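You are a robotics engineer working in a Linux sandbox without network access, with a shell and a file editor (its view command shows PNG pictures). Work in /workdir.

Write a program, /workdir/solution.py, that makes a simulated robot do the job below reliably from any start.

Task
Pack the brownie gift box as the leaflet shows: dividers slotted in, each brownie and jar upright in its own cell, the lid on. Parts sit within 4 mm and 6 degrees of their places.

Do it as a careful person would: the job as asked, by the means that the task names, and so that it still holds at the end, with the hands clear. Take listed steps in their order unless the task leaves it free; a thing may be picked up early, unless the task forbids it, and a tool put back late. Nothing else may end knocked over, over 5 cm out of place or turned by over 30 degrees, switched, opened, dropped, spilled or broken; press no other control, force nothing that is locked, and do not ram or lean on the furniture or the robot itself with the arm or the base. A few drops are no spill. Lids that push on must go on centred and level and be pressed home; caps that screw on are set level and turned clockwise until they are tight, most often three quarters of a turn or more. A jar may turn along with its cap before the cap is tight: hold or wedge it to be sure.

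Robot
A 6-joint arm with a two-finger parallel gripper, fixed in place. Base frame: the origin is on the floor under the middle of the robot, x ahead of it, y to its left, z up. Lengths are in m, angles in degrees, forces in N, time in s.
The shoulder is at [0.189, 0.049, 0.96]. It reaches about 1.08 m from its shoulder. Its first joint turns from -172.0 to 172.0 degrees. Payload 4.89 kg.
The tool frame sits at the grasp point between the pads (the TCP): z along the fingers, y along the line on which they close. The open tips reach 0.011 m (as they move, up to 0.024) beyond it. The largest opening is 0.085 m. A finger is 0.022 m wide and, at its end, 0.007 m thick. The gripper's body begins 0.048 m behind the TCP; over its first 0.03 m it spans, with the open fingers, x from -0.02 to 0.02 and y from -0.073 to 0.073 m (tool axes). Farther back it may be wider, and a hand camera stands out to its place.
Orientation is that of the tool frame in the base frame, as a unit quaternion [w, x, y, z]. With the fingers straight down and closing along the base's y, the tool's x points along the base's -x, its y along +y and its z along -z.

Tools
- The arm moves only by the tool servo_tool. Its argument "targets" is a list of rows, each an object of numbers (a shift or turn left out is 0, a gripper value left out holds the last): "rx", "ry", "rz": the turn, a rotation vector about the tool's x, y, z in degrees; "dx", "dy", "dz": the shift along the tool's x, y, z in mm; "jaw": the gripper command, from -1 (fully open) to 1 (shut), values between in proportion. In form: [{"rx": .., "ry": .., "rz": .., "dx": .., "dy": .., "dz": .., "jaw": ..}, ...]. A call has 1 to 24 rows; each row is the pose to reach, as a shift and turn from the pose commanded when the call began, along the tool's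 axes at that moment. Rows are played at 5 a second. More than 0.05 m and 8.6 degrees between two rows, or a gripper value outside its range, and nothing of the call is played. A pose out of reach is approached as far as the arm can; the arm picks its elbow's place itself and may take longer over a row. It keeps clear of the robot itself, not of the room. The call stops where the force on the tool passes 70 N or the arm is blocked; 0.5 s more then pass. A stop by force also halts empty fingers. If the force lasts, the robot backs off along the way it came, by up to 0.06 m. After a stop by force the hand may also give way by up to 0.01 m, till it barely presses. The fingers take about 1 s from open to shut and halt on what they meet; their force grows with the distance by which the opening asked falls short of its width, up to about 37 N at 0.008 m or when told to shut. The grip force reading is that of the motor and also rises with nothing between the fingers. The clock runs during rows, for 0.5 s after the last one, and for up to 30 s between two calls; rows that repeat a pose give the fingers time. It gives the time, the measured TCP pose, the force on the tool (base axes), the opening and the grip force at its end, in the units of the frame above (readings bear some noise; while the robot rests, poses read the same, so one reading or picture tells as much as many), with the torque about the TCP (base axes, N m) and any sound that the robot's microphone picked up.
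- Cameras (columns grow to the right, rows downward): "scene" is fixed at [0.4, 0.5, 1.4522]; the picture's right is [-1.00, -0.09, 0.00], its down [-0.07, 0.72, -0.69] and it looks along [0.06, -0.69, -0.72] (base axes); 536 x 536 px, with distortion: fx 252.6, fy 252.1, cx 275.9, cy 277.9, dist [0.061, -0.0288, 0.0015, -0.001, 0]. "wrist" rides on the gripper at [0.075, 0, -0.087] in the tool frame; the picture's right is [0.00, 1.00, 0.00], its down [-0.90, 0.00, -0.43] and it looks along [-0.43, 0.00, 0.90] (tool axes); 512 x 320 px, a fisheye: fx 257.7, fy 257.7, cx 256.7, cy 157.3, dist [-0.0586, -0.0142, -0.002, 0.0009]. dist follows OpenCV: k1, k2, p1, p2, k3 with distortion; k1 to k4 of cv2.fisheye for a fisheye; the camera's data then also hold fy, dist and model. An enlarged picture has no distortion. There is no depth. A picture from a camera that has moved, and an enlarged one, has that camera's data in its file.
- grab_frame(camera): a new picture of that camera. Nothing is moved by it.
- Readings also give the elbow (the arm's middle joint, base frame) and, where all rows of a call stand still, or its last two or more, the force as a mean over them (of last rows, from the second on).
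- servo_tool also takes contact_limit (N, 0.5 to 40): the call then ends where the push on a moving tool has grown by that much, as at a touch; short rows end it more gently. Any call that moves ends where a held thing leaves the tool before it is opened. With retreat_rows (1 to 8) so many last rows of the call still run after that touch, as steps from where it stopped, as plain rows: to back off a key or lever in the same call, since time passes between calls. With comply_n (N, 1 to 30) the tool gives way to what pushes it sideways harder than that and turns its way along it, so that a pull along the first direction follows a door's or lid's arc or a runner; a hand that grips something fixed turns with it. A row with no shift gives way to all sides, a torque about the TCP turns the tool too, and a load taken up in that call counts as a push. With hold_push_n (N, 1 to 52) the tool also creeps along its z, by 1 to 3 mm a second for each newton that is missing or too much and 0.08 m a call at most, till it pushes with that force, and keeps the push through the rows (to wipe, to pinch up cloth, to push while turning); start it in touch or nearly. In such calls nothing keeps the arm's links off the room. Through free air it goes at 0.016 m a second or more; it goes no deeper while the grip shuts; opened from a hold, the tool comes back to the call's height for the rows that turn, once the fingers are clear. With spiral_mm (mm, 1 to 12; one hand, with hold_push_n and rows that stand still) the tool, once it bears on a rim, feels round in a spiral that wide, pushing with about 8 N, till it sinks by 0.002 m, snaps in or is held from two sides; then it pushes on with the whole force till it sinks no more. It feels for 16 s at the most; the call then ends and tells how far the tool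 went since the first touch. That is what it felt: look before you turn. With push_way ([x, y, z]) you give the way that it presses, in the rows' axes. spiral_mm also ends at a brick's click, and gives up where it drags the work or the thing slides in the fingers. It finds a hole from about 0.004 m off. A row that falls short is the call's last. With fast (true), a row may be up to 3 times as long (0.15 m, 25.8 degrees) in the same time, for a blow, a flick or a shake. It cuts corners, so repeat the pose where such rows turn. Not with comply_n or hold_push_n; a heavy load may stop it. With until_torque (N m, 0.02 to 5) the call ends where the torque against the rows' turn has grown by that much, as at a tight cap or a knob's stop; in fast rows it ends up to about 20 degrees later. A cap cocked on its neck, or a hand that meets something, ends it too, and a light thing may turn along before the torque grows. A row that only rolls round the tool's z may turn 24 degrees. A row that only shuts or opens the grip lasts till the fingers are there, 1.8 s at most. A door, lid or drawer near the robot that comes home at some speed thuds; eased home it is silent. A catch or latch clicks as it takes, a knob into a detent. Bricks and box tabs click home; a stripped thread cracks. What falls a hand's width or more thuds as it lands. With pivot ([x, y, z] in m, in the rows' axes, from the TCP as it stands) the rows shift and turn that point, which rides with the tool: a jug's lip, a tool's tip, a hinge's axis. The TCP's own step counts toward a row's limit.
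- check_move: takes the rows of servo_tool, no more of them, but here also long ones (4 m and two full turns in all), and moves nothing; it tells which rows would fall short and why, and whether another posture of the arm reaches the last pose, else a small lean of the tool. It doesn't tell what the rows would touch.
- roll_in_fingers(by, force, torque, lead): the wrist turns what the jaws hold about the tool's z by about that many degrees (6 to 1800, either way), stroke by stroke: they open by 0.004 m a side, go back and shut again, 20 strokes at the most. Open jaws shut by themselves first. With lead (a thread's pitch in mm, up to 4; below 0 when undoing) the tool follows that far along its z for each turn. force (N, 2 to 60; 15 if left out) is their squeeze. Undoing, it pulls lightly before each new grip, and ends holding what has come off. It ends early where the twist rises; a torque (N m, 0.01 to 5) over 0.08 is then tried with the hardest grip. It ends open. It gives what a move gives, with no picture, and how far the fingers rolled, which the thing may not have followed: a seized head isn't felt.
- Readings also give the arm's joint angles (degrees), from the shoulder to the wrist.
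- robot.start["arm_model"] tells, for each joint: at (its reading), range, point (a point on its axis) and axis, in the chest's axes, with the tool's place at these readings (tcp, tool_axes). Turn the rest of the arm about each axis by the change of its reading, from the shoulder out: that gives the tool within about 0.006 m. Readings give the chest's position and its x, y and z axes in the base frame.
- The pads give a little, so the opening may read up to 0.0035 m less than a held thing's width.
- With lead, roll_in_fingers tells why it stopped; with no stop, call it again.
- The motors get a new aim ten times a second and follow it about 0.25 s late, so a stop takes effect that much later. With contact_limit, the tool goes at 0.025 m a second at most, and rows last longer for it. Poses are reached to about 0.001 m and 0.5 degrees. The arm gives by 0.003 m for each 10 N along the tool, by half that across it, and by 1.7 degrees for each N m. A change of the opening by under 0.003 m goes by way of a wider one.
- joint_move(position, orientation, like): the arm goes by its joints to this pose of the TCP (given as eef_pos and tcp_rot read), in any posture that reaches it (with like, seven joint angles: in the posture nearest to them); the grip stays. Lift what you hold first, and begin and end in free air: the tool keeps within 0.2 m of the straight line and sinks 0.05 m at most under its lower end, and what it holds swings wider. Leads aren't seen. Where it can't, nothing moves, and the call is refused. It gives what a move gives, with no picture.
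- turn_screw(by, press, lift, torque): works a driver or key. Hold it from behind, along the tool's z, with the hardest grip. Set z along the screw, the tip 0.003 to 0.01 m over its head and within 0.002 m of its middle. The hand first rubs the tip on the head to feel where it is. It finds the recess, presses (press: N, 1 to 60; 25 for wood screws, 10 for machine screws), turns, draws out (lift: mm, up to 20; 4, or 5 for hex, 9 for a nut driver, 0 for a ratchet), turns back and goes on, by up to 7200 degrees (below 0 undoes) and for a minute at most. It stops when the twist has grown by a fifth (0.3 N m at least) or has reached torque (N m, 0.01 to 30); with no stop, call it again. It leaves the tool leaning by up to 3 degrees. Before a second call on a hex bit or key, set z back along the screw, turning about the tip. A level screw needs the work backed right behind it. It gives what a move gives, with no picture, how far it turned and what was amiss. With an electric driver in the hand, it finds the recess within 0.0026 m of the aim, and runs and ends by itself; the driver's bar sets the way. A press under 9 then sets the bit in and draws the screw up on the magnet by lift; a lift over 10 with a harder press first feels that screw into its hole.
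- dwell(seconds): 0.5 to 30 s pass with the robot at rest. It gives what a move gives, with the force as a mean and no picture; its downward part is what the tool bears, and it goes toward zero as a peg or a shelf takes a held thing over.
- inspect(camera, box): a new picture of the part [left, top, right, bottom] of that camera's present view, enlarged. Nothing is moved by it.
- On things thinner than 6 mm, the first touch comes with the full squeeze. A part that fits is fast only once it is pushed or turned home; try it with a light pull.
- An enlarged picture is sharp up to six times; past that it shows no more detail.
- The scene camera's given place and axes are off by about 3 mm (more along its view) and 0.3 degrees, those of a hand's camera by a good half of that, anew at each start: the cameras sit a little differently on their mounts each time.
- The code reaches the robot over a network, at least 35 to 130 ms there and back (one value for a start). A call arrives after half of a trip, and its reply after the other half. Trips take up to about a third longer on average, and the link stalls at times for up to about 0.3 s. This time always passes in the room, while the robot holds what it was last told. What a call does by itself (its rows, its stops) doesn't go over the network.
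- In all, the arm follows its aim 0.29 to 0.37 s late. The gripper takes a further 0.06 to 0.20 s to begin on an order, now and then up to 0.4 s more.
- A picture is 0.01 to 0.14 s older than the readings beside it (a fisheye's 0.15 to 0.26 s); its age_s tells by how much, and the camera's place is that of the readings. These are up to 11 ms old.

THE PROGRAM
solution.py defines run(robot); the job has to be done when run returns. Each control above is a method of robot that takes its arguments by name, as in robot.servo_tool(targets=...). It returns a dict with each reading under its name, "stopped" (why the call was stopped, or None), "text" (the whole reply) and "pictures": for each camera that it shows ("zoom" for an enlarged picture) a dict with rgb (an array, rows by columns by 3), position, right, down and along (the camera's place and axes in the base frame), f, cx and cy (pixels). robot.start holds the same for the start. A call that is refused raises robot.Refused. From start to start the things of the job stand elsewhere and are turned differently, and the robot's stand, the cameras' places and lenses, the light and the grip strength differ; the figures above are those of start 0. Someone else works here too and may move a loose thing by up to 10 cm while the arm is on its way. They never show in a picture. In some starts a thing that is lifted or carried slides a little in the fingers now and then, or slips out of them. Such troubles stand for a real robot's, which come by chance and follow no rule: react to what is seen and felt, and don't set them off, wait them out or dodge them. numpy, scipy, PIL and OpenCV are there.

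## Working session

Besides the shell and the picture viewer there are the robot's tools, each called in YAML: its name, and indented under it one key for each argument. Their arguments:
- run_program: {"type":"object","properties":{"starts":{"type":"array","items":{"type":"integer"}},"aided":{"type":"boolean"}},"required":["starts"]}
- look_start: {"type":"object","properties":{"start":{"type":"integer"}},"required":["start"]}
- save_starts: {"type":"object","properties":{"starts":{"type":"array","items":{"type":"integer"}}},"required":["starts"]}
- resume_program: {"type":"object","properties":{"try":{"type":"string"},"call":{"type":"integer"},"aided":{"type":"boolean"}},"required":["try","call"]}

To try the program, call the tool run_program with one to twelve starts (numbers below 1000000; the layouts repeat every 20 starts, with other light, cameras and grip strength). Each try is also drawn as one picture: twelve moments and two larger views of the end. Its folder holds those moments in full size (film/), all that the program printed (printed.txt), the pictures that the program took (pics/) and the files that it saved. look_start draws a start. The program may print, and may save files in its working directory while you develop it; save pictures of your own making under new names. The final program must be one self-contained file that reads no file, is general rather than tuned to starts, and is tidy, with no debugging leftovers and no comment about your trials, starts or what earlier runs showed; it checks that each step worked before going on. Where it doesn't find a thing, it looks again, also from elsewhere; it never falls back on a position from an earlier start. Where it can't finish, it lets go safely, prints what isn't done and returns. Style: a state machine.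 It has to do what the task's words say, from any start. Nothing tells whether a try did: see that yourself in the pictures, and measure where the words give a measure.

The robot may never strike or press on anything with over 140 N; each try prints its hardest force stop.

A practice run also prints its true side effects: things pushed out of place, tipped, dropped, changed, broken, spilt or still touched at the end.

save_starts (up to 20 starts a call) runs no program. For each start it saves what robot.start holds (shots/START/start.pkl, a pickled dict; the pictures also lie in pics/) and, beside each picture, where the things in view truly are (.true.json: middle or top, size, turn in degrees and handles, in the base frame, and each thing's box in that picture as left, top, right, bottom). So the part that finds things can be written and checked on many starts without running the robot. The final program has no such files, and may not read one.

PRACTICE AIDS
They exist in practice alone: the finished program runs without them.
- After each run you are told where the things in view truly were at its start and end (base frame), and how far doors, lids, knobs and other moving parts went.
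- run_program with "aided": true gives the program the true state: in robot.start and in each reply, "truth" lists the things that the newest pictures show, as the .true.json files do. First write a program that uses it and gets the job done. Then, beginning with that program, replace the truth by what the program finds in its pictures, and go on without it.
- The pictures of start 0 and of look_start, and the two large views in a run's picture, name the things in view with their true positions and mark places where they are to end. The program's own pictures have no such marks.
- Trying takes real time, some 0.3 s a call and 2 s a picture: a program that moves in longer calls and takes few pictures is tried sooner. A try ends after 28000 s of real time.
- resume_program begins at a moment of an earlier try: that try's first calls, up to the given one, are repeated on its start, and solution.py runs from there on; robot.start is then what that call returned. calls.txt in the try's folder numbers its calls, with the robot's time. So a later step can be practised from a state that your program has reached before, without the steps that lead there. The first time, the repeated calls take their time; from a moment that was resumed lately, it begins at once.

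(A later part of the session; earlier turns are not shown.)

```bash
cd /workdir && cat src/60_parts.py
```

```text
# ---------------------------------------------------------------- the box and the fixtures
# The box frame lies in the middle of the rim: x across the box, away from the robot, y along it.

TABLE_HEIGHT = 0.74
RIM_HEIGHT, BOX_DEPTH = 46 * MM, 38 * MM
BOX_HALF, BOX_INNER = np.array([82.5, 107.5]) * MM, np.array([73.5, 98.5]) * MM
PITCH, SLOT_WIDTH, SLOT_DEPTH = 50 * MM, 4 * MM, 5.5 * MM
LEAFLET_WIDTH, LEAFLET_HEIGHT, LEAFLET_LEAN = 0.42, 0.30, 30
RACK_HALF, RACK_HEIGHT, RACK_TOP = np.array([55, 84]) * MM, 18 * MM, 40 * MM
RACK_PLACES = [("long", 72 * MM), ("long", 36 * MM), ("short", 0), ("short", -36 * MM), ("short", -72 * MM)]


@functools.cache
def box_outline(slots):
    outline = Outline()
    for axis, side in itertools.product((0, 1), (1, -1)):
        out, along = np.eye(3)[axis] * side, np.eye(3)[1 - axis]
        outer, inner, length = BOX_HALF[axis], BOX_INNER[axis], BOX_HALF[1 - axis] - 6 * MM
        outline.line(out * outer - along * length, out * outer + along * length, 24, out, 1, "rim")
        cells = 4 - axis
        for middle in (np.arange(cells) - (cells - 1) / 2) * PITCH:
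            outline.line(out * inner + along * (middle - 18 * MM), out * inner + along * (middle + 18 * MM),
                         5, -out, 1, "rim", face=-out)
        for middle in (np.arange(cells - 1) - (cells - 2) / 2) * PITCH * slots:
            for wall in (1, -1) * slots:
                at = along * (middle + wall * SLOT_WIDTH / 2)
                outline.line(at + out * (inner + MM), at + out * (inner + SLOT_DEPTH - MM), 3,
                             -along * wall, 1, "slot")
    return outline


def box_walls(box):
    inner, outer = np.array([*BOX_INNER, 0]), np.array([*BOX_HALF, 0])
    return [Block.between(out * inner - along * outer - UP * BOX_DEPTH, (out + along) * outer, box)
            for out, along in SIDES]


def leaflet_outline():
    outline, half = Outline(), LEAFLET_WIDTH / 2
    slope = turn(y=LEAFLET_LEAN)[:3, 2]
    outline.line((0, -half, 0), (0, half, 0), 30, (-1, 0, 0))
    for side in (1, -1):
        foot = np.array([0, side * half, 0])
        outline.line(foot, foot + slope * LEAFLET_HEIGHT / 2, 20, (0, side, 0))
    return outline


# ---------------------------------------------------------------- the loose parts

PAD_HALF_WIDTH = 11 * MM


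class Hold(collections.namedtuple("Hold", "cost yaw tilt twist roll opening width bite offset pivot", defaults=[0])):
    """A way to pinch a part. The fingers close along the part's y axis turned by `yaw`, lean by
    `tilt` about that line, and reach `bite` below the top, `offset` from its middle. They are off
    square by `twist`, and by `roll` about a line `pivot` below the top."""

    def tool(self):
        """The tool in the part's frame."""
        along = PAD_HALF_WIDTH * np.sin(np.radians(self.tilt))
        askew = turn(z=self.twist) @ about(-self.pivot * UP, turn(x=self.roll))
        return (turn(z=self.yaw) @ askew @ shift(along - self.offset, 0, abs(along) - self.bite)
                @ FINGERS_DOWN @ turn(y=-self.tilt) @ shift(z=-tip_reach(self.width)))


class Part:
    """A loose thing of the job. Its frame lies in the middle of its top face."""

    turns = (0, 180)
    play = 3.5 * MM  # by how much the opening may differ from a hold's width

    def __init__(self, kind, place):
        self.kind, self.pose = kind, place
        self.blocks = [Block.between((*-self.half, -self.height), (*self.half, 0), place)]

    def at(self, place):
        return type(self)(self.kind, place)

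    def bounds(self, margin=0.0):
        return apply(self.blocks[0].frame, corners(self.blocks[0].half + (margin, margin, 0)))

    def top(self):
        grid = np.array([(x, y, 0) for x in np.linspace(-1, 1, 6) for y in np.linspace(-1, 1, 4)])
        return apply(self.pose, grid * (*self.half - MM, 0))

    def approach(self, tool, distance):
        """The pose from which the tool comes in to take hold."""
        return shift(z=distance) @ tool

    def squeeze(self, hold):
        """The opening to ask for."""
        return 0.0

    def closed(self, hold):
        """What a hold becomes as the closing fingers square the part."""
        return hold._replace(twist=0)

    def shown_by(self, fit, views, white):
        """Whether what was fitted is this part."""
        return fit.support("top", "seam") > 0.5

    def slid(self, view, frame, slides, swings):
        """Poses that the part may have slid to between the fingers."""
        return [shift(*slide * MM) @ about(frame[:3, 3], turn(*view.tool[:3, 1] * swing)) @ frame
                for slide in slides for swing in swings]


class Divider(Part):
    height, press, slack = 35 * MM, 12, 16 * MM

    def __init__(self, kind, place):
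        self.half = np.array([103 if kind == "long" else 78, 1.5]) * MM
        self.outline = self.shape(*self.half)
        super().__init__(kind, place)

    @staticmethod
    @functools.cache
    def shape(length, skin):
        outline = Outline()
        for side in (1, -1):
            for start in np.arange(-2, 2) * PITCH:
                a, b = np.clip([start + 6 * MM, start + PITCH - 6 * MM], 9 * MM - length, length - 9 * MM)
                outline.line((a, side * skin, 0), (b, side * skin, 0), 8, (0, side, 0), tag="top")
            for end in (length, -length):
                outline.line((0.92 * end, side * skin, 0), (end, side * skin, 0), 3, (0, side, 0), tag="tip")
            outline.line((side * length, -skin / 2, 0), (side * length, skin / 2, 0), 4, (side, 0, 0),
                         tag="end", face=(side, 0, 1))
        return outline

    def holds(self):
        offset = PITCH / 2 if self.kind == "long" else 0
        return [Hold(0, yaw, 0, 0, 0, 16 * MM, 3 * MM, 18 * MM, offset) for yaw in self.turns]

    def shown_by(self, fit, views, white):
        return fit.support("top") > 0.35 and golden(views, self.at(fit.pose).top(), white) > 0.6

    def fit_ends(self, views, start, spread, reaches, blocks=()):
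        """Slides the outline along the divider until it ends where the divider does."""
        fits = {x: Fit(views, self.outline, start @ shift(x * MM), spread, reaches, blocks) for x in range(-12, 13, 4)}
        return fits[max(fits, key=lambda x: sum(map(fits[x].support, ("top", "tip", "end"))) - abs(x) / 60)]

    def fit_standing(self, views, blocks):
        starts = [self.pose @ shift(y=y * MM) @ turn(z=yaw) for y in range(-9, 10) for yaw in np.linspace(-5, 5, 21)]
        rough = starts[np.argmax(sum(self.outline.scan(view, starts, MM) for view in views))]
        return self.fit_ends(views, rough, (4, 1, 0.3, 0.01, 0.01, 0.5), (1.5, 1.2, 0.8), blocks)

    def fit_held(self, view):
        return self.fit_ends([view], self.pose, (3, 2, 0.01, 0.01, 0.01, 1), (2.5, 1.2, 0.6, 0.4))

    def fit_seated(self, view, blocks):
        starts = [self.pose @ shift(y=y * MM) for y in (0, 1, -1)]
        return best_fit([view], self.outline, starts, (1, 1, 0.01, 0.01, 0.01, 1), (1.5, 1, 0.7), blocks)


class Fallen(Divider):
    """A divider that has been dropped and rests in any attitude."""

    middle = -Divider.height / 2 * UP

    @staticmethod
    @functools.cache
    def shape(length, skin):
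        outline, down = Outline(), -Divider.height * UP
        x, y, _ = np.eye(3)
        notches, span = ((-1, 0, 1), (0.1, 0.45)) if length > BOX_HALF[0] else ((-0.5, 0.5), (0.55, 0.9))
        for face, side in itertools.product((y, -y), (1, -1)):
            end, edge = face * skin + side * length * x, face * skin + (side < 0) * down
            outline.silhouette(end, end + down, 10, (face, side * x), 0, "end")
            outline.silhouette(edge - length * x, edge + length * x, 24, (face, side * UP), 0, "side")
            for notch in notches:
                wall = face * skin + (notch * PITCH + side * SLOT_WIDTH / 2) * x
                outline.line(wall + span[0] * down, wall + span[1] * down, 3, -side * x, tag="notch", face=face)
        return outline

    def holds(self):
        """By the top if a finger gets behind it, or else flat, by its two long edges."""
        usual, *_ = super().holds()
        holds = []
        for yaw in self.turns:
            for offset, roll in itertools.product((usual.offset, PITCH), (0, 15, -15, 30, -30, 45, -45, 52, -52)):
                holds.append(Hold(abs(roll) / 10 + 4 * (offset > usual.offset), yaw, 0, 0, roll,
                                  round(16 + 0.3 * abs(roll)) * MM, usual.width, (16 + 0.08 * abs(roll)) * MM,
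                                  offset, 15 * MM))
        return holds + self.flat_holds() * int(lean(self.pose) > 45)

    def flat_holds(self):
        """The hand comes straight down, or leans a little with the divider if that lies on a slope."""
        holds, offsets = [], np.linspace(-1, 1, 9) * (self.half[0] - 8 * MM)
        for yaw in self.turns:
            _, y, z = (self.pose @ turn(z=yaw))[2, :3]
            slope = np.clip(np.degrees(np.arctan2(abs(y), z)) - 90, -28, 28)
            skews = [(0, slope - np.copysign(7, slope))] * int(abs(slope) > 10) + [(1, slope)]
            for (extra, skew), (cost, bite), tilt, offset in itertools.product(
                    skews, ((10, 24), (14, 16)), (0, 20, -20), offsets):
                holds.append(Hold(cost + extra + abs(offset) / 0.03 + abs(tilt) / 10, yaw, tilt, 0,
                                  np.copysign(90 + skew, -y), self.height + 10 * MM,
                                  self.height * np.cos(np.radians(skew)), (bite + 0.3 * abs(skew)) * MM,
                                  offset, self.height / 2))
        return holds

    @staticmethod
    def flat(hold):
        return abs(hold.roll) > 60

    def approach(self, tool, distance):
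        return tool @ shift(z=-distance)

    def squeeze(self, hold):
        return self.flat(hold) * (hold.width - 4 * MM)

    def closed(self, hold):
        return hold._replace(roll=np.copysign(90, hold.roll) * self.flat(hold))

    def covered(self, frames, gold):
        """For each of many poses, how much of a GoldMap's gold the divider would cover."""
        x, z = np.meshgrid(np.linspace(-1, 1, 41)[1::2] * self.half[0], np.linspace(0, -self.height, 15)[1::2])
        points = np.array([apply(frame, np.stack([x, 0 * x, z], -1).reshape(-1, 3)) for frame in frames])
        ray = (gold.view.eye - points) @ frames[:, :3, :3]
        area = np.abs(ray) @ (0, self.height, 2 * self.half[1]) / np.linalg.norm(ray, axis=-1) ** 3
        return (gold.at(points) * area).sum(1)

    def fit_anyhow(self, golds, blocks):
        """A random search that narrows in on the gold, then a fit of the edges with either one as the top."""
        best = np.array([self.pose @ about(self.middle, turn(x=roll)) for roll in range(0, 180, 15)])
        random = np.random.default_rng(0)
        for spread in np.outer(0.75 ** np.arange(8), (10, 8, 8, 12, 5, 5)):
            moves = np.array([about(self.middle, nudge(change)) for change in random.normal(0, spread, (600, 6))])
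            frames = np.concatenate([best, np.resize(best, moves.shape) @ moves])
            best = frames[np.argsort(-sum(self.covered(frames, gold) for gold in golds))[:12]]
        starts = [frame @ about(self.middle, turn(x=roll)) for frame in best[::4] for roll in (0, 180)]
        starts = [start for start in starts if lean(start) < 150]
        return best_fit([gold.view for gold in golds], self.outline, starts, (3, 3, 3, 6, 2, 2), (4, 2.5, 1.2), blocks)


class Sweet(Part):
    """A brownie or a jar."""

    turns, press, slack = (0, 90, 180, 270), 0, 2.5 * MM

    def __init__(self, kind, place):
        self.round = kind == "jar"
        self.width, self.height = (39 * MM, 34 * MM) if self.round else (41 * MM, 30 * MM)
        self.half, self.outline = np.full(2, self.width / 2), self.shape(self.round)
        super().__init__(kind, place)

    @staticmethod
    @functools.cache
    def shape(round_, glare=False):
        if round_:
            outline = Outline().ring(19 * MM, 0, "top", UP, 0.8 * MM).ring(19 * MM, -8.7 * MM, "seam", -UP)
            outline.ring(19.65 * MM, -15.8 * MM, "side", sign=1).ring(19.65 * MM, -27 * MM, "side", sign=-1)
            return outline.ring(19.65 * MM, -34 * MM, "side", -UP, 4 * MM)
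        half = (20.1 * MM, 20.1 * MM)
        outline = Outline().slab(half, -1.1 * MM, -5.2 * MM, 1.5 * MM, ("top", "", "seam"))
        if glare:
            outline.rectangle((18.6 * MM, 18.6 * MM), 0, 8, 1, "glare")
        return outline.slab(half, -5.2 * MM, -30 * MM, 1.5 * MM, ("", "side", "side"))

    def resting(self, spot, attitude):
        """The pose in which the sweet rests on this spot: upright, on a side or upside down."""
        tall = self.width if abs(attitude[2, 2]) < 0.5 else self.height
        return shift(*spot + tall / 2 * UP) @ attitude @ shift(z=self.height / 2)

    def holds(self):
        yaws, twists = (range(0, 360, 15), (0,)) if self.round else (self.turns, (0, 12, -12, 24, -24))
        return [Hold(abs(tilt) / 10 + abs(twist) / 5 + abs(roll) / 3 + 1.5 * (margin < 14), yaw, tilt, twist, roll,
                     self.width + round(margin + 0.6 * abs(twist) + 0.3 * abs(roll)) * MM, self.width, 12 * MM, 0)
                for yaw, tilt, twist, roll, margin in itertools.product(
                    yaws, range(-50, 51, 10), twists, (0, 8, -8, 16, -16), (14, 9))]

    def squeeze(self, hold):
        return hold.width - 4 * MM

    def shown_by(self, fit, views, white):
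        return (fit.support("top", "seam") > 0.5
                and sweet_kind(views, fit.pose, self.round, white, ()) in (None, self.kind))

    def fit_standing(self, views, blocks):
        middle = shift(z=-self.height / 2)
        upright = shift(*self.pose[:3, 3]) @ turn(z=heading(self.pose))
        starts = [self.pose] + [upright @ shift(z=z * MM) for z in (0, 4, -4)]
        starts += [upright @ middle @ turn(*8 * out) @ inv(middle) for out, _ in SIDES]
        return best_fit(views, self.outline, starts, (6, 6, 6, 8, 8, 5), (6, 4, 2.5, 1.2), blocks)

    def fit_held(self, view):
        starts = self.slid(view, self.pose, np.outer((0, -4, -8), UP), (0, 10, -10, 20, -20))
        rough = best_fit([view], self.outline, starts, (6, 6, 6, 8, 8, 5), (6, 4, 2.5, 1.2, 0.8)).pose
        across = unit(np.cross(view.tool[:3, 1], rough[:3, 3] - view.eye))
        starts = self.slid(view, rough, np.outer((0, 3, -3), across), (0, 5, -5, 12, -12))
        return best_fit([view], self.outline, starts, (6, 6, 6, 8, 8, 5), (2.5, 1.5, 1, 0.8))

    def fit_seated(self, view, blocks):
        starts = [self.pose @ shift(x * MM, y * MM) for x in (0, 2, -2) for y in (0, 2, -2)]
        starts += [] if self.round else [self.pose @ turn(z=yaw) for yaw in (6, -6)]
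        outline, spin = self.shape(self.round, glare=self.kind == "toffee"), 0.01 if self.round else 4
        return best_fit([view], outline, starts, (2, 2, 0.01, 0.01, 0.01, spin), (2, 1.2, 0.8), blocks)


class Toppled(Sweet):
    """A sweet that lies on a side or upside down. Its own top still carries its frame."""

    @staticmethod
    @functools.cache
    def shape(round_):
        if round_:
            outline = copy.copy(Sweet.shape(round_))
            for out, _ in SIDES:
                outline.line(-1 * MM * UP, -8 * MM * UP, 2, out, radius=19 * MM)
                outline.line(-13 * MM * UP, -30 * MM * UP, 4, out, radius=19.65 * MM)
            return outline
        outline = Outline().slab((20.1 * MM, 20.1 * MM), -1.1 * MM, -30 * MM, 1.5 * MM, ("top", "side", "side"))
        for out, along in SIDES:
            middle = out * 20.1 * MM - 5.2 * MM * UP
            outline.line(middle - along * 18 * MM, middle + along * 18 * MM, 12, -UP, 1, "seam", out)
        return outline

    def holds(self):
        """Holds that lean by about 45 degrees allow a quarter turn; the others just move the sweet."""
        holds = []
        for yaw, side, slant in itertools.product(self.turns, (1, -1), (45, 35, 55, 20, 0)):
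            tilt = 90 * round(lean(self.pose) / 90) - slant
            bite = 12 * MM if tilt < 120 else self.height - 12 * MM + 2 * PAD_HALF_WIDTH * np.sin(np.radians(tilt))
            if abs((self.pose @ turn(z=yaw))[2, 1]) < 0.5:
                holds.append(Hold(abs(slant - 45) / 5, yaw, side * tilt, 0, 0, self.width + 14 * MM,
                                  self.width, bite, side * 3 * MM))
        return holds

    def shown_by(self, fit, views, white):
        return fit.support() > 0.45

    def fit_among(self, views, attitudes, reach, blocks):
        """The best fit in any of these attitudes, on the table within `reach` of the present place."""
        spot = np.append(apply(self.pose, -self.height / 2 * UP)[:2], TABLE_HEIGHT + 3 * MM)
        steps = np.arange(-reach, reach + MM, 3 * MM)
        shifts, starts = np.array([shift(x, y) for x in steps for y in steps]), []
        for attitude in attitudes:
            frames = shifts @ self.resting(spot, attitude)
            scores = sum(self.outline.scan(view, frames, 2 * MM) for view in views)
            starts.append((scores.max(), frames[scores.argmax()]))
        starts = [frame for _, frame in sorted(starts, key=lambda start: -start[0])[:12]]
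        starts += [self.pose] * int(lean(self.pose) > 45)
        return best_fit(views, self.outline, starts, (4, 4, 4, 6, 6, 0.01 if self.round else 6), (4, 2.5, 1.2), blocks)

    def fit_unknown(self, views, blocks):
        attitudes = [turn(z=yaw) @ turn(y=tip) for tip, span in ((90, 360), (180, 90)) for yaw in range(0, span, 10)]
        return self.fit_among(views, attitudes, 24 * MM, blocks)

    def fit_standing(self, views, blocks):
        attitudes = [turn(z=yaw) @ pose(self.pose[:3, :3]) for yaw in (0, 8, -8, 16, -16)]
        return self.fit_among(views, attitudes, 12 * MM, blocks)


class Lodged(Toppled):
    """A sweet that has dropped onto the box in an unknown attitude. Its frame lies a little above
    the dividers, with y across the narrow way of its outline."""

    play, bite = 14 * MM, 6 * MM

    def holds(self):
        return [Hold(cost, yaw + side, 0, 0, 0, 75 * MM, 42 * MM, self.bite, 0)
                for cost, yaw in enumerate((0, 90, 45, -45)) for side in (0, 180)]

    def squeeze(self, hold):
        return hold.width - self.play - 2 * MM


class Lid(Part):
    half, height, border = np.array([85.5, 110.5]) * MM, 18 * MM, 18.45 * MM
    press, slack = 20, 9 * MM
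    bow = np.array([25, 8.9, 22]) * MM
    outline = (Outline().slab(half, 0, -height, 0, ("top", "", "side"))
               .rectangle(half - border, 0, 16, 1, "top"))

    def __init__(self, kind, place):
        super().__init__(kind, place)
        self.blocks.append(Block.between(self.bow * (-1, -1, 0), self.bow, place))

    def holds(self):
        return [Hold(abs(tilt) / 10 + 3 * (yaw % 180 > 0), yaw, tilt, 0, 0, width + 16 * MM, width, -4 * MM, 0)
                for yaw, width in zip((0, 90, 180, 270), 2 * self.bow[[1, 0, 1, 0]]) for tilt in range(-50, 51, 5)]

    def fit_standing(self, views, blocks):
        return Fit(views, self.outline, self.pose, (8, 8, 3, 2, 2, 4), (9, 5, 2.5, 1.2), blocks)

    def fit_anyhow(self, views, blocks):
        """Allows for a lid that has been dropped and lies propped up on something."""
        starts = [self.pose @ turn(x, y) for x in (0, 12, -12) for y in (0, 12, -12)]
        return best_fit(views, self.outline, starts, (15, 15, 15, 8, 8, 5), (15, 12, 9, 5, 2.5, 1.2), blocks)

    def fit_held(self, view):
        starts = self.slid(view, self.pose, np.outer((0, -6), UP), (0, 6, -6, 12, -12))
        return best_fit([view], self.outline, starts, (6, 6, 6, 6, 6, 3), (6, 4, 2.5, 1.2, 0.8))

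    def fit_seated(self, view, blocks):
        return self.fit_standing([view], blocks)


def packing_order():
    """The leaflet's steps: each part with its place in the box frame."""
    level = shift(z=Divider.height - BOX_DEPTH)
    steps = [Divider("long", level @ shift(x * PITCH) @ turn(z=90)) for x in (-0.5, 0.5)]
    steps += [Divider("short", level @ shift(y=y * PITCH)) for y in (0, -1, 1)]
    cells = dict(jar=[(0, 0.5)], toffee=[(1, 0.5), (0, 1.5)], pistachio=[(1, -0.5)],
                 raspberry=[(1, 1.5)], blondie=[(1, -1.5)])
    for kind, places in cells.items():
        for place, side in itertools.product(places, (1, -1)):
            sweet = Sweet(kind, shift(*side * PITCH * np.array(place), -BOX_DEPTH))
            steps.append(sweet.at(sweet.pose @ shift(z=sweet.height)))
    return steps + [Lid("lid", shift(z=2 * MM))]
```

```bash
cd /workdir && cat src/65_find.py src/70_bench.py
```

```text
# ---------------------------------------------------------------- finding things

WHITE_OVER_TABLE = np.array([0.10, 0.08])
HUES = {"raspberry": (-10, 30), "toffee": (-75, -35), "jar": (-92, -68), "pistachio": (-120, -80)}


def tints(image):
    """Red and blue against green, from log colours: these do not change with shade."""
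    return image[..., ::2] - image[..., 1:2]


def along_lines(image, lines, yaw, chart):
    return cv2.filter2D(image.astype(np.float32), -1, line_kernel(lines, yaw, chart.step),
                        borderType=cv2.BORDER_CONSTANT)


def find_box(views, chart, yaws, count=1):
    """The places that best match the box's bright rim: (score, pose)."""
    scores = 0
    for view in views:
        image, valid = view.flatten(chart)
        band = rectangle_scores(image.mean(2), valid, chart, (BOX_HALF + BOX_INNER) / 2, 9 * MM, 0.15, yaws)
        scores = scores + np.maximum(band, 0)
    return peaks(scores, chart, yaws, 0.1, count)


def fit_box(views, guess):
    """The box's exact pose, together with the camera's place on its mount."""
    starts = [guess] + [guess @ shift(*corner) for corner in corners(4 * MM)]
    return best_fit(views, box_outline(True), starts, (5, 5, 5, 0.01, 0.01, 2), (6, 4, 2.5, 1.5, 1, 0.7),
                    calibrate=True)


def find_white(view, table):
    """The tint that white has in this light, judged from the green table around the box."""
    image, valid = view.flatten(Chart(table, (-0.2, 0.2), (-0.45, 0.45), 4 * MM))
    found = tints(image)[valid]
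    rank = np.argsort(found[:, 0])
    return np.median(found[rank[len(rank) // 10:len(rank) // 3]], 0) + WHITE_OVER_TABLE


def bare_table(views, chart, white):
    """1 where the chart shows the table's green, -1 where it shows something else."""
    total = 0
    for view in views:
        image, valid = view.flatten(chart)
        red = tints(cv2.blur(image, (3, 3)))[..., 0] - white[0]
        total = total + np.clip(-1 - red / (WHITE_OVER_TABLE[0] / 2), -1, 1) * valid
    return np.clip(total, -1, 1)


def find_side_walls(views, table, white):
    """Blocks for whatever stands beyond the table's ends, as far as these are in view."""
    chart = Chart(table, (-0.18, 0.18), (-0.8, 0.8), 2 * MM)
    green = bare_table(views, chart, white)
    y = chart.local[0, :, 1][(green > 0).mean(0) > 0.15]
    return [Block.between((-0.2, end, -0.1), (1, end + side, 1), table)
            for end, side in ((y.min(), -1), (y.max(), 1))]


def find_leaflet(views, table, white):
    chart, yaws = Chart(table, (0.05, 0.5), (-0.6, 0.5), 4 * MM), np.arange(-30, 31, 2.0)
    green, half = bare_table(views, chart, white), LEAFLET_WIDTH / 2
    lines = [((x, -half), (x, half), weight) for x, weight in ((-0.01, 0.3), (0.01, -0.2), (0.04, -0.2))]
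    lines += [((0, side * (half + gap)), (0.03, side * (half + gap)), weight)
              for side in (1, -1) for gap, weight in ((0.015, 0.075), (-0.01, -0.075))]
    score, place = peaks(np.array([along_lines(green, lines, yaw, chart) for yaw in yaws]), chart, yaws, 0.1, 1)[0]
    return Fit(views, leaflet_outline(), place, (15, 15, 0.1, 0.01, 0.01, 3), (8, 4, 2)).pose if score > 0.4 else None


def goldness(colours, white):
    return np.clip((white[1] - tints(colours)[..., 1]) / 0.5, 0, 1)


def golden(views, points, white):
    """How golden these points look, from 0 to 1, in the view that shows it best."""
    return max((goldness(logs(view.sample(view.project(points))), white)[seen].mean()
                for view in views if (seen := view.sees(points)).mean() > 0.5), default=0)


def find_rack(views, chart, yaws, white, blocks, covers, places, doubt):
    """The rack's frame at the dividers' tops, given the places that still hold a divider."""
    gold, count = 0, 0
    for view in views:
        image, valid = view.flatten(chart, blocks, covers)
        gold = gold + goldness(image, white) * valid
        count = count + valid
    gold, lines = gold / np.maximum(count, 1), []
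    for kind, y in places:
        half = Divider(kind, np.eye(4)).half[0]
        lines += [((-half, y), (half, y), 1)] + [((-half, y + gap), (half, y + gap), -0.3) for gap in (-0.018, 0.018)]
        for side, (gap, weight) in itertools.product((1, -1), ((-0.012, 0.2), (0.012, -0.2))):
            lines.append(((side * half, y), (side * (half + gap), y), weight))
    scores = np.array([along_lines(gold, lines, yaw, chart) for yaw in yaws]) / len(places)
    (score, place), = peaks(scores - doubt, chart, yaws, 0.1, 1)
    DBG.log('      rack', round(score, 2), DBG.P(place))  # DBG
    return place if score > 0.35 else None


class GoldMap:
    """Where a view shows gold (1) or something else (-1); 0 over the given blocks and out of view."""

    def __init__(self, view, white, blocks):
        red, blue = np.moveaxis(tints(logs(cv2.blur(view.colour, (3, 3)))) - white, -1, 0)
        gold = np.clip((-blue - np.maximum(0.24, 1.9 * red)) / 0.08, -1, 1) * view.free_mask(blocks)
        self.view, self.map = view, gold.astype(np.float32)

    def at(self, points):
        pixels = self.view.project(points)
        return lookup(self.map, pixels) * self.view.inside(pixels)


def find_fallen(golds, charts, kind):
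    """A divider at the likeliest place on these charts, where all views show a golden streak, or None."""
    half, yaws, found = Divider(kind, np.eye(4)).half[0], np.arange(0, 180, 4.0), []
    lines = [((-half, y), (half, y), weight) for y, weight in ((0, 0.8), (-0.012, 0.1), (0.012, 0.1))]
    lines += [((side * half, 0), (side * (half + 0.02), 0), -0.1) for side in (1, -1)]
    for chart in charts:
        votes = np.array([gold.at(chart.points) for gold in golds])
        share = votes.sum(0) / np.maximum(np.abs(votes).sum(0), 1)
        found += peaks(np.array([along_lines(share, lines, yaw, chart) for yaw in yaws]), chart, yaws, 0.1, 1)
    score, place = max(found, key=lambda peak: peak[0])
    DBG.log('      fallen', round(score, 2), DBG.P(place))  # DBG
    return Fallen(kind, place @ shift(*-Fallen.middle)) if score > 0.3 else None


def find_lid(views, charts, blocks):
    """The lid, in a list, if it lies near one of these charts."""
    found, yaws = [], np.arange(-90, 90, 3.0)
    for chart in charts:
        bands = [rectangle_scores(tints(image)[..., 0], valid, chart, Lid.half - Lid.border / 2, Lid.border, 0.25, yaws)
                 for image, valid in (view.flatten(chart, blocks) for view in views)]
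        found += peaks(np.max(bands, 0), chart, yaws, 0.1, 1)
    score, place = max(found, key=lambda peak: peak[0])
    fit = Lid("lid", place).fit_anyhow(views, blocks)
    DBG.log('      lid', round(score, 2), round(fit.support("top"), 2), DBG.P(fit.pose))  # DBG
    return [Lid("lid", fit.pose)] if score > 0.45 and fit.support("top") > 0.6 else []


def sweet_shapes(view, chart, blocks):
    """Places on the chart's plane that are bordered like a brownie or a jar: (score, pose, round)."""
    chart = chart.seen_in(view)
    if chart is None:
        return []
    image, valid = view.flatten(chart, blocks)
    slope_x, slope_y = np.gradient(cv2.GaussianBlur(image, (0, 0), 0.8), axis=(0, 1))
    yaws, half, radius = np.arange(0, 90, 7.5), 20.1 * MM, 19 * MM
    squares, arcs = [], np.zeros((4, *valid.shape))
    for yaw in yaws:
        c, s = np.cos(np.radians(yaw)), np.sin(np.radians(yaw))
        first, second = (np.sqrt(np.square(slope_x * p + slope_y * q) @ np.ones(3)) for p, q in ((c, s), (-s, c)))
        square = 1
        for side in range(4):
            edge, angle = np.tanh(np.maximum((first - second) * (-1) ** side, 0) / 0.08) * valid, yaw + 90 * side
            square = square * (0.03 + along_lines(edge, [((half, -0.017), (half, 0.017), 1)], angle, chart))
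            arcs[side] += along_lines(edge, [((radius, -MM), (radius, MM), 1 / len(yaws))], angle, chart)
        squares.append(square)
    stacks = {False: np.array(squares), True: (arcs + 0.03).prod(0, keepdims=True)}
    return [(score, place, round_) for round_, scores in stacks.items()
            for score, place in peaks(np.abs(scores) ** 0.25, chart, yaws, 0.012, 25) if score > 0.55]


def top_kind(view, place, round_, white):
    """Names a sweet by its top in one view, as (saturation, kind or None).
    Glare bleaches a glossy top but for its border, so the hue is taken from the richest colours."""
    chart = Chart(place, (-0.01975, 0.02), (-0.01975, 0.02), MM / 2)
    colours, local = (cv2.resize(grid, (40, 40), interpolation=cv2.INTER_AREA)
                      for grid in (logs(view.sample(view.project(chart.points))), chart.local))
    reach = np.linalg.norm(local, 2 if round_ else np.inf, axis=-1) + round_ * MM
    tint, inner = tints(colours) - white, reach < 16 * MM
    saturation = np.hypot(*np.median(tint[inner], 0))
    richest = np.median(sorted(tint[reach < 20 * MM], key=np.linalg.norm)[-60:], 0)
    hue, kinds = np.degrees(np.arctan2(richest[1], richest[0])), ["jar"]
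    if not round_:
        relief = (colours - median_filter(colours, (9, 9, 1)))[inner]
        sector = (np.arctan2(local[..., 1], local[..., 0])[inner] // (np.pi / 4)).astype(int) % 8
        if (np.bincount(sector, np.abs(relief).max(1) > 0.08) > 3).sum() < 7:
            return saturation, None
        darkest = np.percentile(relief[:, 1], 4)
        if darkest < -0.38 and saturation < 0.33 and -78 < hue < -25:
            return saturation, "blondie"
        kinds = ["raspberry", "pistachio"] * int(darkest < -0.2) + ["toffee"] * int(darkest > -0.4)
    kinds = [kind for kind in kinds if HUES[kind][0] < hue < HUES[kind][1] and np.hypot(*richest) > 0.35]
    return saturation, next(iter(kinds), None)


def sweet_kind(views, place, round_, white, blocks):
    """Names a sweet by the view in which glare bleaches it least."""
    top = apply(place, corners([0.012, 0.012, 0]))
    names = [top_kind(view, place, round_, white) for view in views if view.sees(top, blocks).all()]
    return max(names, key=lambda name: name[0], default=(0, None))[1]


def find_sweets(views, chart, white, blocks, known=()):
    """The sweets other than the known parts that stand about upright, with their tops near the chart."""
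    shapes, found = [shape for view in views for shape in sweet_shapes(view, chart, blocks)], []

    def taken(place):
        middle = apply(place, -15 * MM * UP)
        return any(block.distance(middle) < 8 * MM for block in blocks) or any(
            part.blocks[0].distance(middle) < (18 if isinstance(part, Divider) else 12) * MM
            for part in (*known, *found))

    for score, place, round_ in sorted(shapes, key=lambda shape: -shape[0]):
        if taken(place) or score < 0.8 and sweet_kind(views, place, round_, white, blocks) is None:
            continue
        fit = Sweet("jar" if round_ else "brownie", place).fit_standing(views, blocks)
        kind = sweet_kind(views, fit.pose, round_, white, blocks)
        DBG.log('      shape', round(score, 2), kind, np.round(fit.pose[:3, 3], 3), round(fit.support("top", "seam"), 2), round(fit.support("side"), 2))  # DBG
        needed = max(0.5, 1.35 - score if kind in ("toffee", "jar") else 0)
        if kind and fit.support("top", "seam") > needed and not taken(fit.pose):
            found.append(Sweet(kind, fit.pose))
            found[-1].fit, found[-1].score = fit, score  # DBG
    return found


def find_strays(views, chart, white, blocks):
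    """Places on the chart where something brown or golden shows that the blocks do not account for."""
    warm, count = 0, 0
    blocks = [Block(block.frame, block.half + 4 * MM) for block in blocks]
    for view in views:
        image, valid = view.flatten(chart, blocks)
        warm = warm + valid * ((tints(image) - white) @ (1, -1) > 0.25)
        count = count + valid
    share = cv2.blur(warm / np.maximum(count, 1), (int(30 * MM / chart.step),) * 2)
    DBG.log('      strays', [(round(score, 2), np.round(place[:2, 3], 3)) for score, place in peaks(share[None], chart, [0], 0.06, 4)])  # DBG
    return [place for score, place in peaks(share[None], chart, [0], 0.06, 4) if score > 0.3]


def find_lodged(before, after, box, kind):
    """A sweet at the patch of the box in which two views from the same place differ, or None."""
    chart = Chart(box @ shift(z=8 * MM), (-0.12, 0.12), (-0.145, 0.145), MM)
    (old, old_valid), (new, new_valid) = before.flatten(chart), after.flatten(chart)
    grain = [cv2.blur(np.abs(image - cv2.medianBlur(image, 5)).mean(-1), (11, 11)) for image in (old, new)]
    change = cv2.blur(new - old, (3, 3))
    changed = (np.abs(tints(change)).max(-1) > 0.1) | (np.abs(change).min(-1) > 0.5) | (grain[1] > 0.02 + 2 * grain[0])
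    changed = cv2.morphologyEx((changed & old_valid & new_valid).astype(np.float32), cv2.MORPH_OPEN, np.ones((5, 5)))
    DBG.mask = changed  # DBG
    share = cv2.blur(changed, (35, 35)) * (np.abs(chart.local[..., :2]) < BOX_HALF).all(-1)
    (score, place), = peaks(share[None], chart, [0], 0.1, 1)
    DBG.log('      lodged', before.n, after.n, round(score, 2), DBG.P(inv(box) @ place))  # DBG
    if score < 0.3:
        return None
    patch = chart.local[(changed > 0) & (np.linalg.norm(chart.points - place[:3, 3], axis=-1) < 40 * MM)]
    middle, size, yaw = cv2.minAreaRect(patch[:, :2].astype(np.float32))
    place = shift(*middle, Divider.height - BOX_DEPTH + MM + Lodged.bite) @ turn(z=yaw + 90 * (size[0] < size[1]))
    DBG.log('      patch', np.round(np.array([*middle, *size]) * 1000), round(yaw))  # DBG
    return Lodged(kind, box @ place) if (np.abs(middle) < BOX_HALF + 5 * MM).all() else None

# ---------------------------------------------------------------- the work bench

TABLE_SPAN = ((-0.22, 0.52), (-0.52, 0.6))
SURVEY_SPOTS = [(-0.06, 0), (-0.06, -0.27), (0.17, -0.27), (0.17, 0), (0.24, 0.3), (-0.02, 0.28)]


class Setback(Exception):
    """A step did not work out."""


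class NoWay(Setback):
    """The hand has no clear way to a pose and has not moved."""


class Bench:
    """What is known of the table and the things on it, and the ways to look at them."""

    def __init__(self, robot):
        self.arm = Arm(robot)
        self.room = Room(self.arm)
        self.box = self.table = self.white = self.rack = self.bare = None
        self.racked = list(RACK_PLACES)
        self.load, self.done = None, []

    def skin(self, opening):
        """Points on the hand and on the part that it carries."""
        blocks = self.load.blocks if self.load else []
        return np.vstack([hand_skin(round(opening, 3)), *(block.skin(0.015) for block in blocks)])

    def move(self, *goals, **options):
        if not self.arm.move(*goals, **options):
            raise Setback("a move was cut short")

    def go(self, goal, opening=None, skip=()):
        """Takes the hand to `goal` on a clear route."""
        gap, route = self.room.route(self.arm.aim, goal, self.skin(max(self.arm.opening, opening or 0)), skip)
        DBG.log('      route', round(gap * 1000), route and len(route))  # DBG
        if route is None:
            raise NoWay("there is no clear way to move")
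        self.move(*route, step=45 * MM if gap > 12 * MM else 20 * MM, opening=opening)

    def look_at(self, points, distance, yaws=(), slants=(20, 30, 40, 50)):
        """A picture of these points, taken along one of the given headings if there is room."""
        target = points.mean(0)
        outward = np.degrees(np.arctan2(*(target - self.arm.kinematics.foot)[1::-1]))
        yaws = [*yaws, outward, outward + 30, outward - 30]
        tools = [sighting(target, distance, yaw, slant, 14) for slant in slants for yaw in yaws]
        self.go(self.room.roomiest(tools, self.skin(FULL_OPENING)), FULL_OPENING)
        return self.arm.look(points)

    def glance(self, spot, radius, distance, yaw):
        """A picture of this part of the table, in a list; none if the hand cannot get there."""
        points = apply(self.table, corners([radius, radius, 0]) + (*spot, 0))
        try:
            return [self.look_at(points, distance, [heading(self.table) + yaw])]
        except NoWay:
            return []

    def rim_corners(self, margin):
        return apply(self.box, corners([*BOX_HALF + margin, 0]))

    def chart(self, height, step):
        return Chart(self.table @ shift(z=height), *TABLE_SPAN, step)

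    def screens(self):
        """The fixtures that can hide a part."""
        return self.room.blocks(skip=["table", "walls", "jig", *self.room.parts])

    def set_box(self, box):
        self.box, self.table = box, box @ shift(z=-RIM_HEIGHT)
        self.room.hub = box @ shift(-0.04, 0, 0.1)
        self.room.fixtures.update(
            table=[Block.between((-0.22, -1, -0.04), (1, 1, 0), self.table)],
            jig=[Block.between((*-BOX_HALF - margin, 0), (*BOX_HALF + margin, height), self.table)
                 for margin, height in ((10 * MM, 16 * MM), (22 * MM, 5 * MM))],
            box=[Block.between((*-BOX_HALF, -RIM_HEIGHT), (*BOX_HALF, 0), box)])

    def confirm_box(self, guess):
        """Looks at a supposed place of the box from above; tells whether the box is there."""
        if guess[:3, 0] @ (guess[:3, 3] - self.arm.kinematics.foot) < 0:
            guess = guess @ turn(z=180)
        self.go(sighting(apply(guess, (0.04, -0.03, 0)), 0.42, heading(guess), 22, 18), FULL_OPENING)
        view = self.arm.look(apply(guess, corners([*BOX_HALF + 0.03, 0])))
        (_, place), = find_box([view], Chart(guess, (-0.15, 0.15), (-0.17, 0.17), 2 * MM), np.arange(-9, 9.1, 1.5))
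        fit = Fit([view], box_outline(False), place, (5, 5, 3, 0.01, 0.01, 2), (4, 3, 1.5))
        DBG.log('      box', round(fit.support(), 2), DBG.P(fit.pose))  # DBG
        if fit.support() > 0.5:
            self.set_box(fit.pose)
        return self.box is not None

    def track_box(self, view, blocks=()):
        """Follows the small shifts of the box in its jig."""
        fit = Fit([view], box_outline(False), self.box, (3, 3, 0.01, 0.01, 0.01, 0.5), (3, 1.5, 1, 0.7), blocks)
        DBG.log('      track', round(fit.support(), 2), DBG.P(inv(self.box) @ fit.pose))  # DBG
        if fit.support() > 0.5:
            self.set_box(fit.pose)

    def map_fixtures(self, views, doubt):
        """Enters the walls and the leaflet, whose ends may be out by `doubt`."""
        self.room.fixtures["walls"] = find_side_walls(views, self.table, self.white)
        leaflet = find_leaflet(views, self.table, self.white)
        if leaflet is None:
            raise Setback("the leaflet is not in view")
        half = LEAFLET_WIDTH / 2 + doubt
        self.room.fixtures["leaflet"] = [
            Block.between((0, -half, 0), (0.01, half, LEAFLET_HEIGHT), leaflet @ turn(y=LEAFLET_LEAN)),
            Block.between((0.06, -half, 0), (0.15, half, 0.09), leaflet)]

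    def map_rack(self, views):
        """Enters the rack and the dividers that have not been taken from it."""
        if not self.racked:
            return
        chart, yaws, doubt = self.chart(RACK_TOP, 2 * MM), np.arange(-180, 180, 2.0), 0
        if self.rack is not None:
            chart, yaws = Chart(self.rack, (-0.26, 0.26), (-0.26, 0.26), 2 * MM), np.arange(-30, 31, 2.0)
            doubt = np.interp(np.linalg.norm(chart.local, axis=-1), (0.005, 0.02, 0.11, 0.12), (0, 0.2, 0.2, 2))
        others = [block for part in self.room.parts + self.packed() if not self.slots_of(part) for block in part.blocks]
        rack = find_rack(views, chart, yaws, self.white, self.room.fixtures["box"], others, self.racked, doubt)
        if rack is not None:
            self.room.parts = [part for part in self.room.parts if not self.slots_of(part)]
            self.room.parts += [Divider(kind, rack @ shift(y=y)) for kind, y in self.racked]
            self.rack, self.room.fixtures["rack"] = rack, [
                Block.between((*-RACK_HALF, -RACK_TOP), (*RACK_HALF, RACK_HEIGHT - RACK_TOP), rack)]

    def slots_of(self, part):
        """The entries of `racked` that this part stands for."""
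        return [(kind, y) for kind, y in self.racked if kind == part.kind and self.rack is not None
                and type(part) is Divider and apart(self.rack @ shift(y=y), part.pose) < 17 * MM]

    def remeasure(self, part, views):
        """Replaces a mapped part by what these views show of it; returns it, or None if it is gone."""
        self.room.parts.remove(part)
        blocks = self.screens() + [block for other in self.room.parts for block in other.blocks]
        fit = part.fit_standing(views, blocks)
        DBG.log('      remeasure', part.kind, round(fit.support("top", "seam"), 2), round(fit.support("side", "end"), 2), DBG.P(inv(part.pose) @ fit.pose), 'z', round(fit.pose[2, 3] - part.height - .74, 4), 'lean', round(lean(fit.pose), 1))  # DBG
        if not part.shown_by(fit, views, self.white) or self.taken(part.at(fit.pose)):
            return None
        self.room.parts.append(part.at(fit.pose))
        return self.room.parts[-1]

    def map_sweets(self, views, sure=()):
        """Checks the mapped parts that these views show, other than the sure ones, and enters new sweets."""
        for part in list(self.room.parts):
            showing = [view for view in views if view.sees(part.top(), self.screens()).mean() > 0.85
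                       and unit(view.eye - part.pose[:3, 3])[2] > 0.5]
            if showing and part not in sure and not isinstance(part, Divider):
                self.remeasure(part, showing)
        self.room.parts += find_sweets(views, self.chart(0.034, 1.5 * MM), self.white, self.screens(), self.room.parts)

    def map_lid(self, views):
        if not self.mapped("lid"):
            charts = [self.chart(Lid.height + share * RIM_HEIGHT, 3 * MM) for share in (0, 0.5, 1)]
            self.room.parts += find_lid(views, charts, self.screens())

    def map_strays(self, views):
        """Takes a closer look at whatever these views show on the table that the map lacks."""
        for place in find_strays(views, self.chart(0, 3 * MM), self.white, self.room.blocks(skip=["table"])):
            closer = []
            for yaw in (45, -45):
                if all(block.distance(place[:3, 3]) > 10 * MM for part in self.room.parts for block in part.blocks):
                    closer += self.glance((inv(self.table) @ place)[:2, 3], 0.07, 0.26, yaw)
                    self.map_sweets(closer)
            if len(closer) == 2:
                self.map_toppled(closer, place)

    def map_toppled(self, views, place):
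        blocks = self.screens() + [block for part in self.room.parts for block in part.blocks]
        fits = {part: part.fit_unknown(views, blocks) for part in (Toppled("jar", place), Toppled("brownie", place))}
        part = max(fits, key=lambda part: fits[part].evidence())
        DBG.log('      toppled', [(q.kind, round(f.support(), 2), round(f.evidence()), round(lean(f.pose))) for q, f in fits.items()], DBG.P(fits[part].pose))  # DBG
        if fits[part].evidence() > 15 and not self.taken(part.at(fits[part].pose)):
            self.room.parts.append(part.at(fits[part].pose))

    def gold_maps(self, views):
        """The gold in these views that no known thing accounts for."""
        known = [block for part in (*self.room.parts, *self.packed()) for block in part.blocks]
        return [GoldMap(view, self.white, known + self.room.fixtures["leaflet"]) for view in views]

    def map_fallen(self, views, kind):
        """Enters a divider that these views show anywhere, up to the height of one standing on the box."""
        charts = [self.chart(height * MM, 3 * MM) for height in range(2, 65, 15)]
        guess = find_fallen(self.gold_maps(views), charts, kind)
        if guess:
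            self.measure_fallen(guess)

    def measure_fallen(self, guess):
        """Measures a dropped divider from three sides; enters and returns it if it is there."""
        spot = (inv(self.table) @ guess.blocks[0].frame)[:2, 3]
        views = [view for yaw in (70, 0, -70) for view in self.glance(spot, 0.12, 0.3, yaw)]
        if len(views) < 2:
            return None
        fit = guess.fit_anyhow(self.gold_maps(views), self.room.fixtures["leaflet"])
        DBG.log('      anyhow', [v.n for v in views], round(fit.support("side"), 2), round(fit.support("end"), 2), round(fit.support("notch"), 2), DBG.P(fit.pose), 'lean', round(lean(fit.pose)))  # DBG
        if fit.support("side") < 0.4 or fit.support("end") < 0.3:
            return None
        sunk = max(self.table[2, 3] - guess.at(fit.pose).bounds()[:, 2].min(), 0)
        self.room.parts.insert(0, guess.at(shift(z=sunk) @ fit.pose))
        return self.room.parts[0]

    def packed(self):
        return [part.at(self.box @ part.pose) for part in self.done]

    def taken(self, part):
        """Whether a mapped part already fills the place of this one; a fallen divider may lean on it."""
        return any(other.blocks[0].distance(part.blocks[0].frame[:3, 3]) < 12 * MM
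                   for other in self.room.parts if not isinstance(other, Fallen))

    def map_bare_table(self, views):
        """Notes the places around the box where there is plain table to stand a sweet on."""
        chart = Chart(self.table, (-0.22, 0.3), (-0.45, 0.45), 5 * MM)
        plain = cv2.blur(bare_table(views, chart, self.white), (15, 15), borderType=cv2.BORDER_CONSTANT) > 0.9
        self.bare = chart.points[::3, ::3][plain[::3, ::3]]

    def free_spots(self):
        """The plain places on the table, those with the most room around them first."""
        gaps = np.min([block.distance(self.bare + 0.04 * UP) for block in self.room.blocks(skip=["table"])], 0)
        return self.bare[np.argsort(0.1 * np.linalg.norm(self.bare - self.box[:3, 3], axis=1) - gaps.clip(0, 0.1))]

    def mapped(self, kind):
        return [part for part in self.room.parts if part.kind == kind and not isinstance(part, Toppled)]
```

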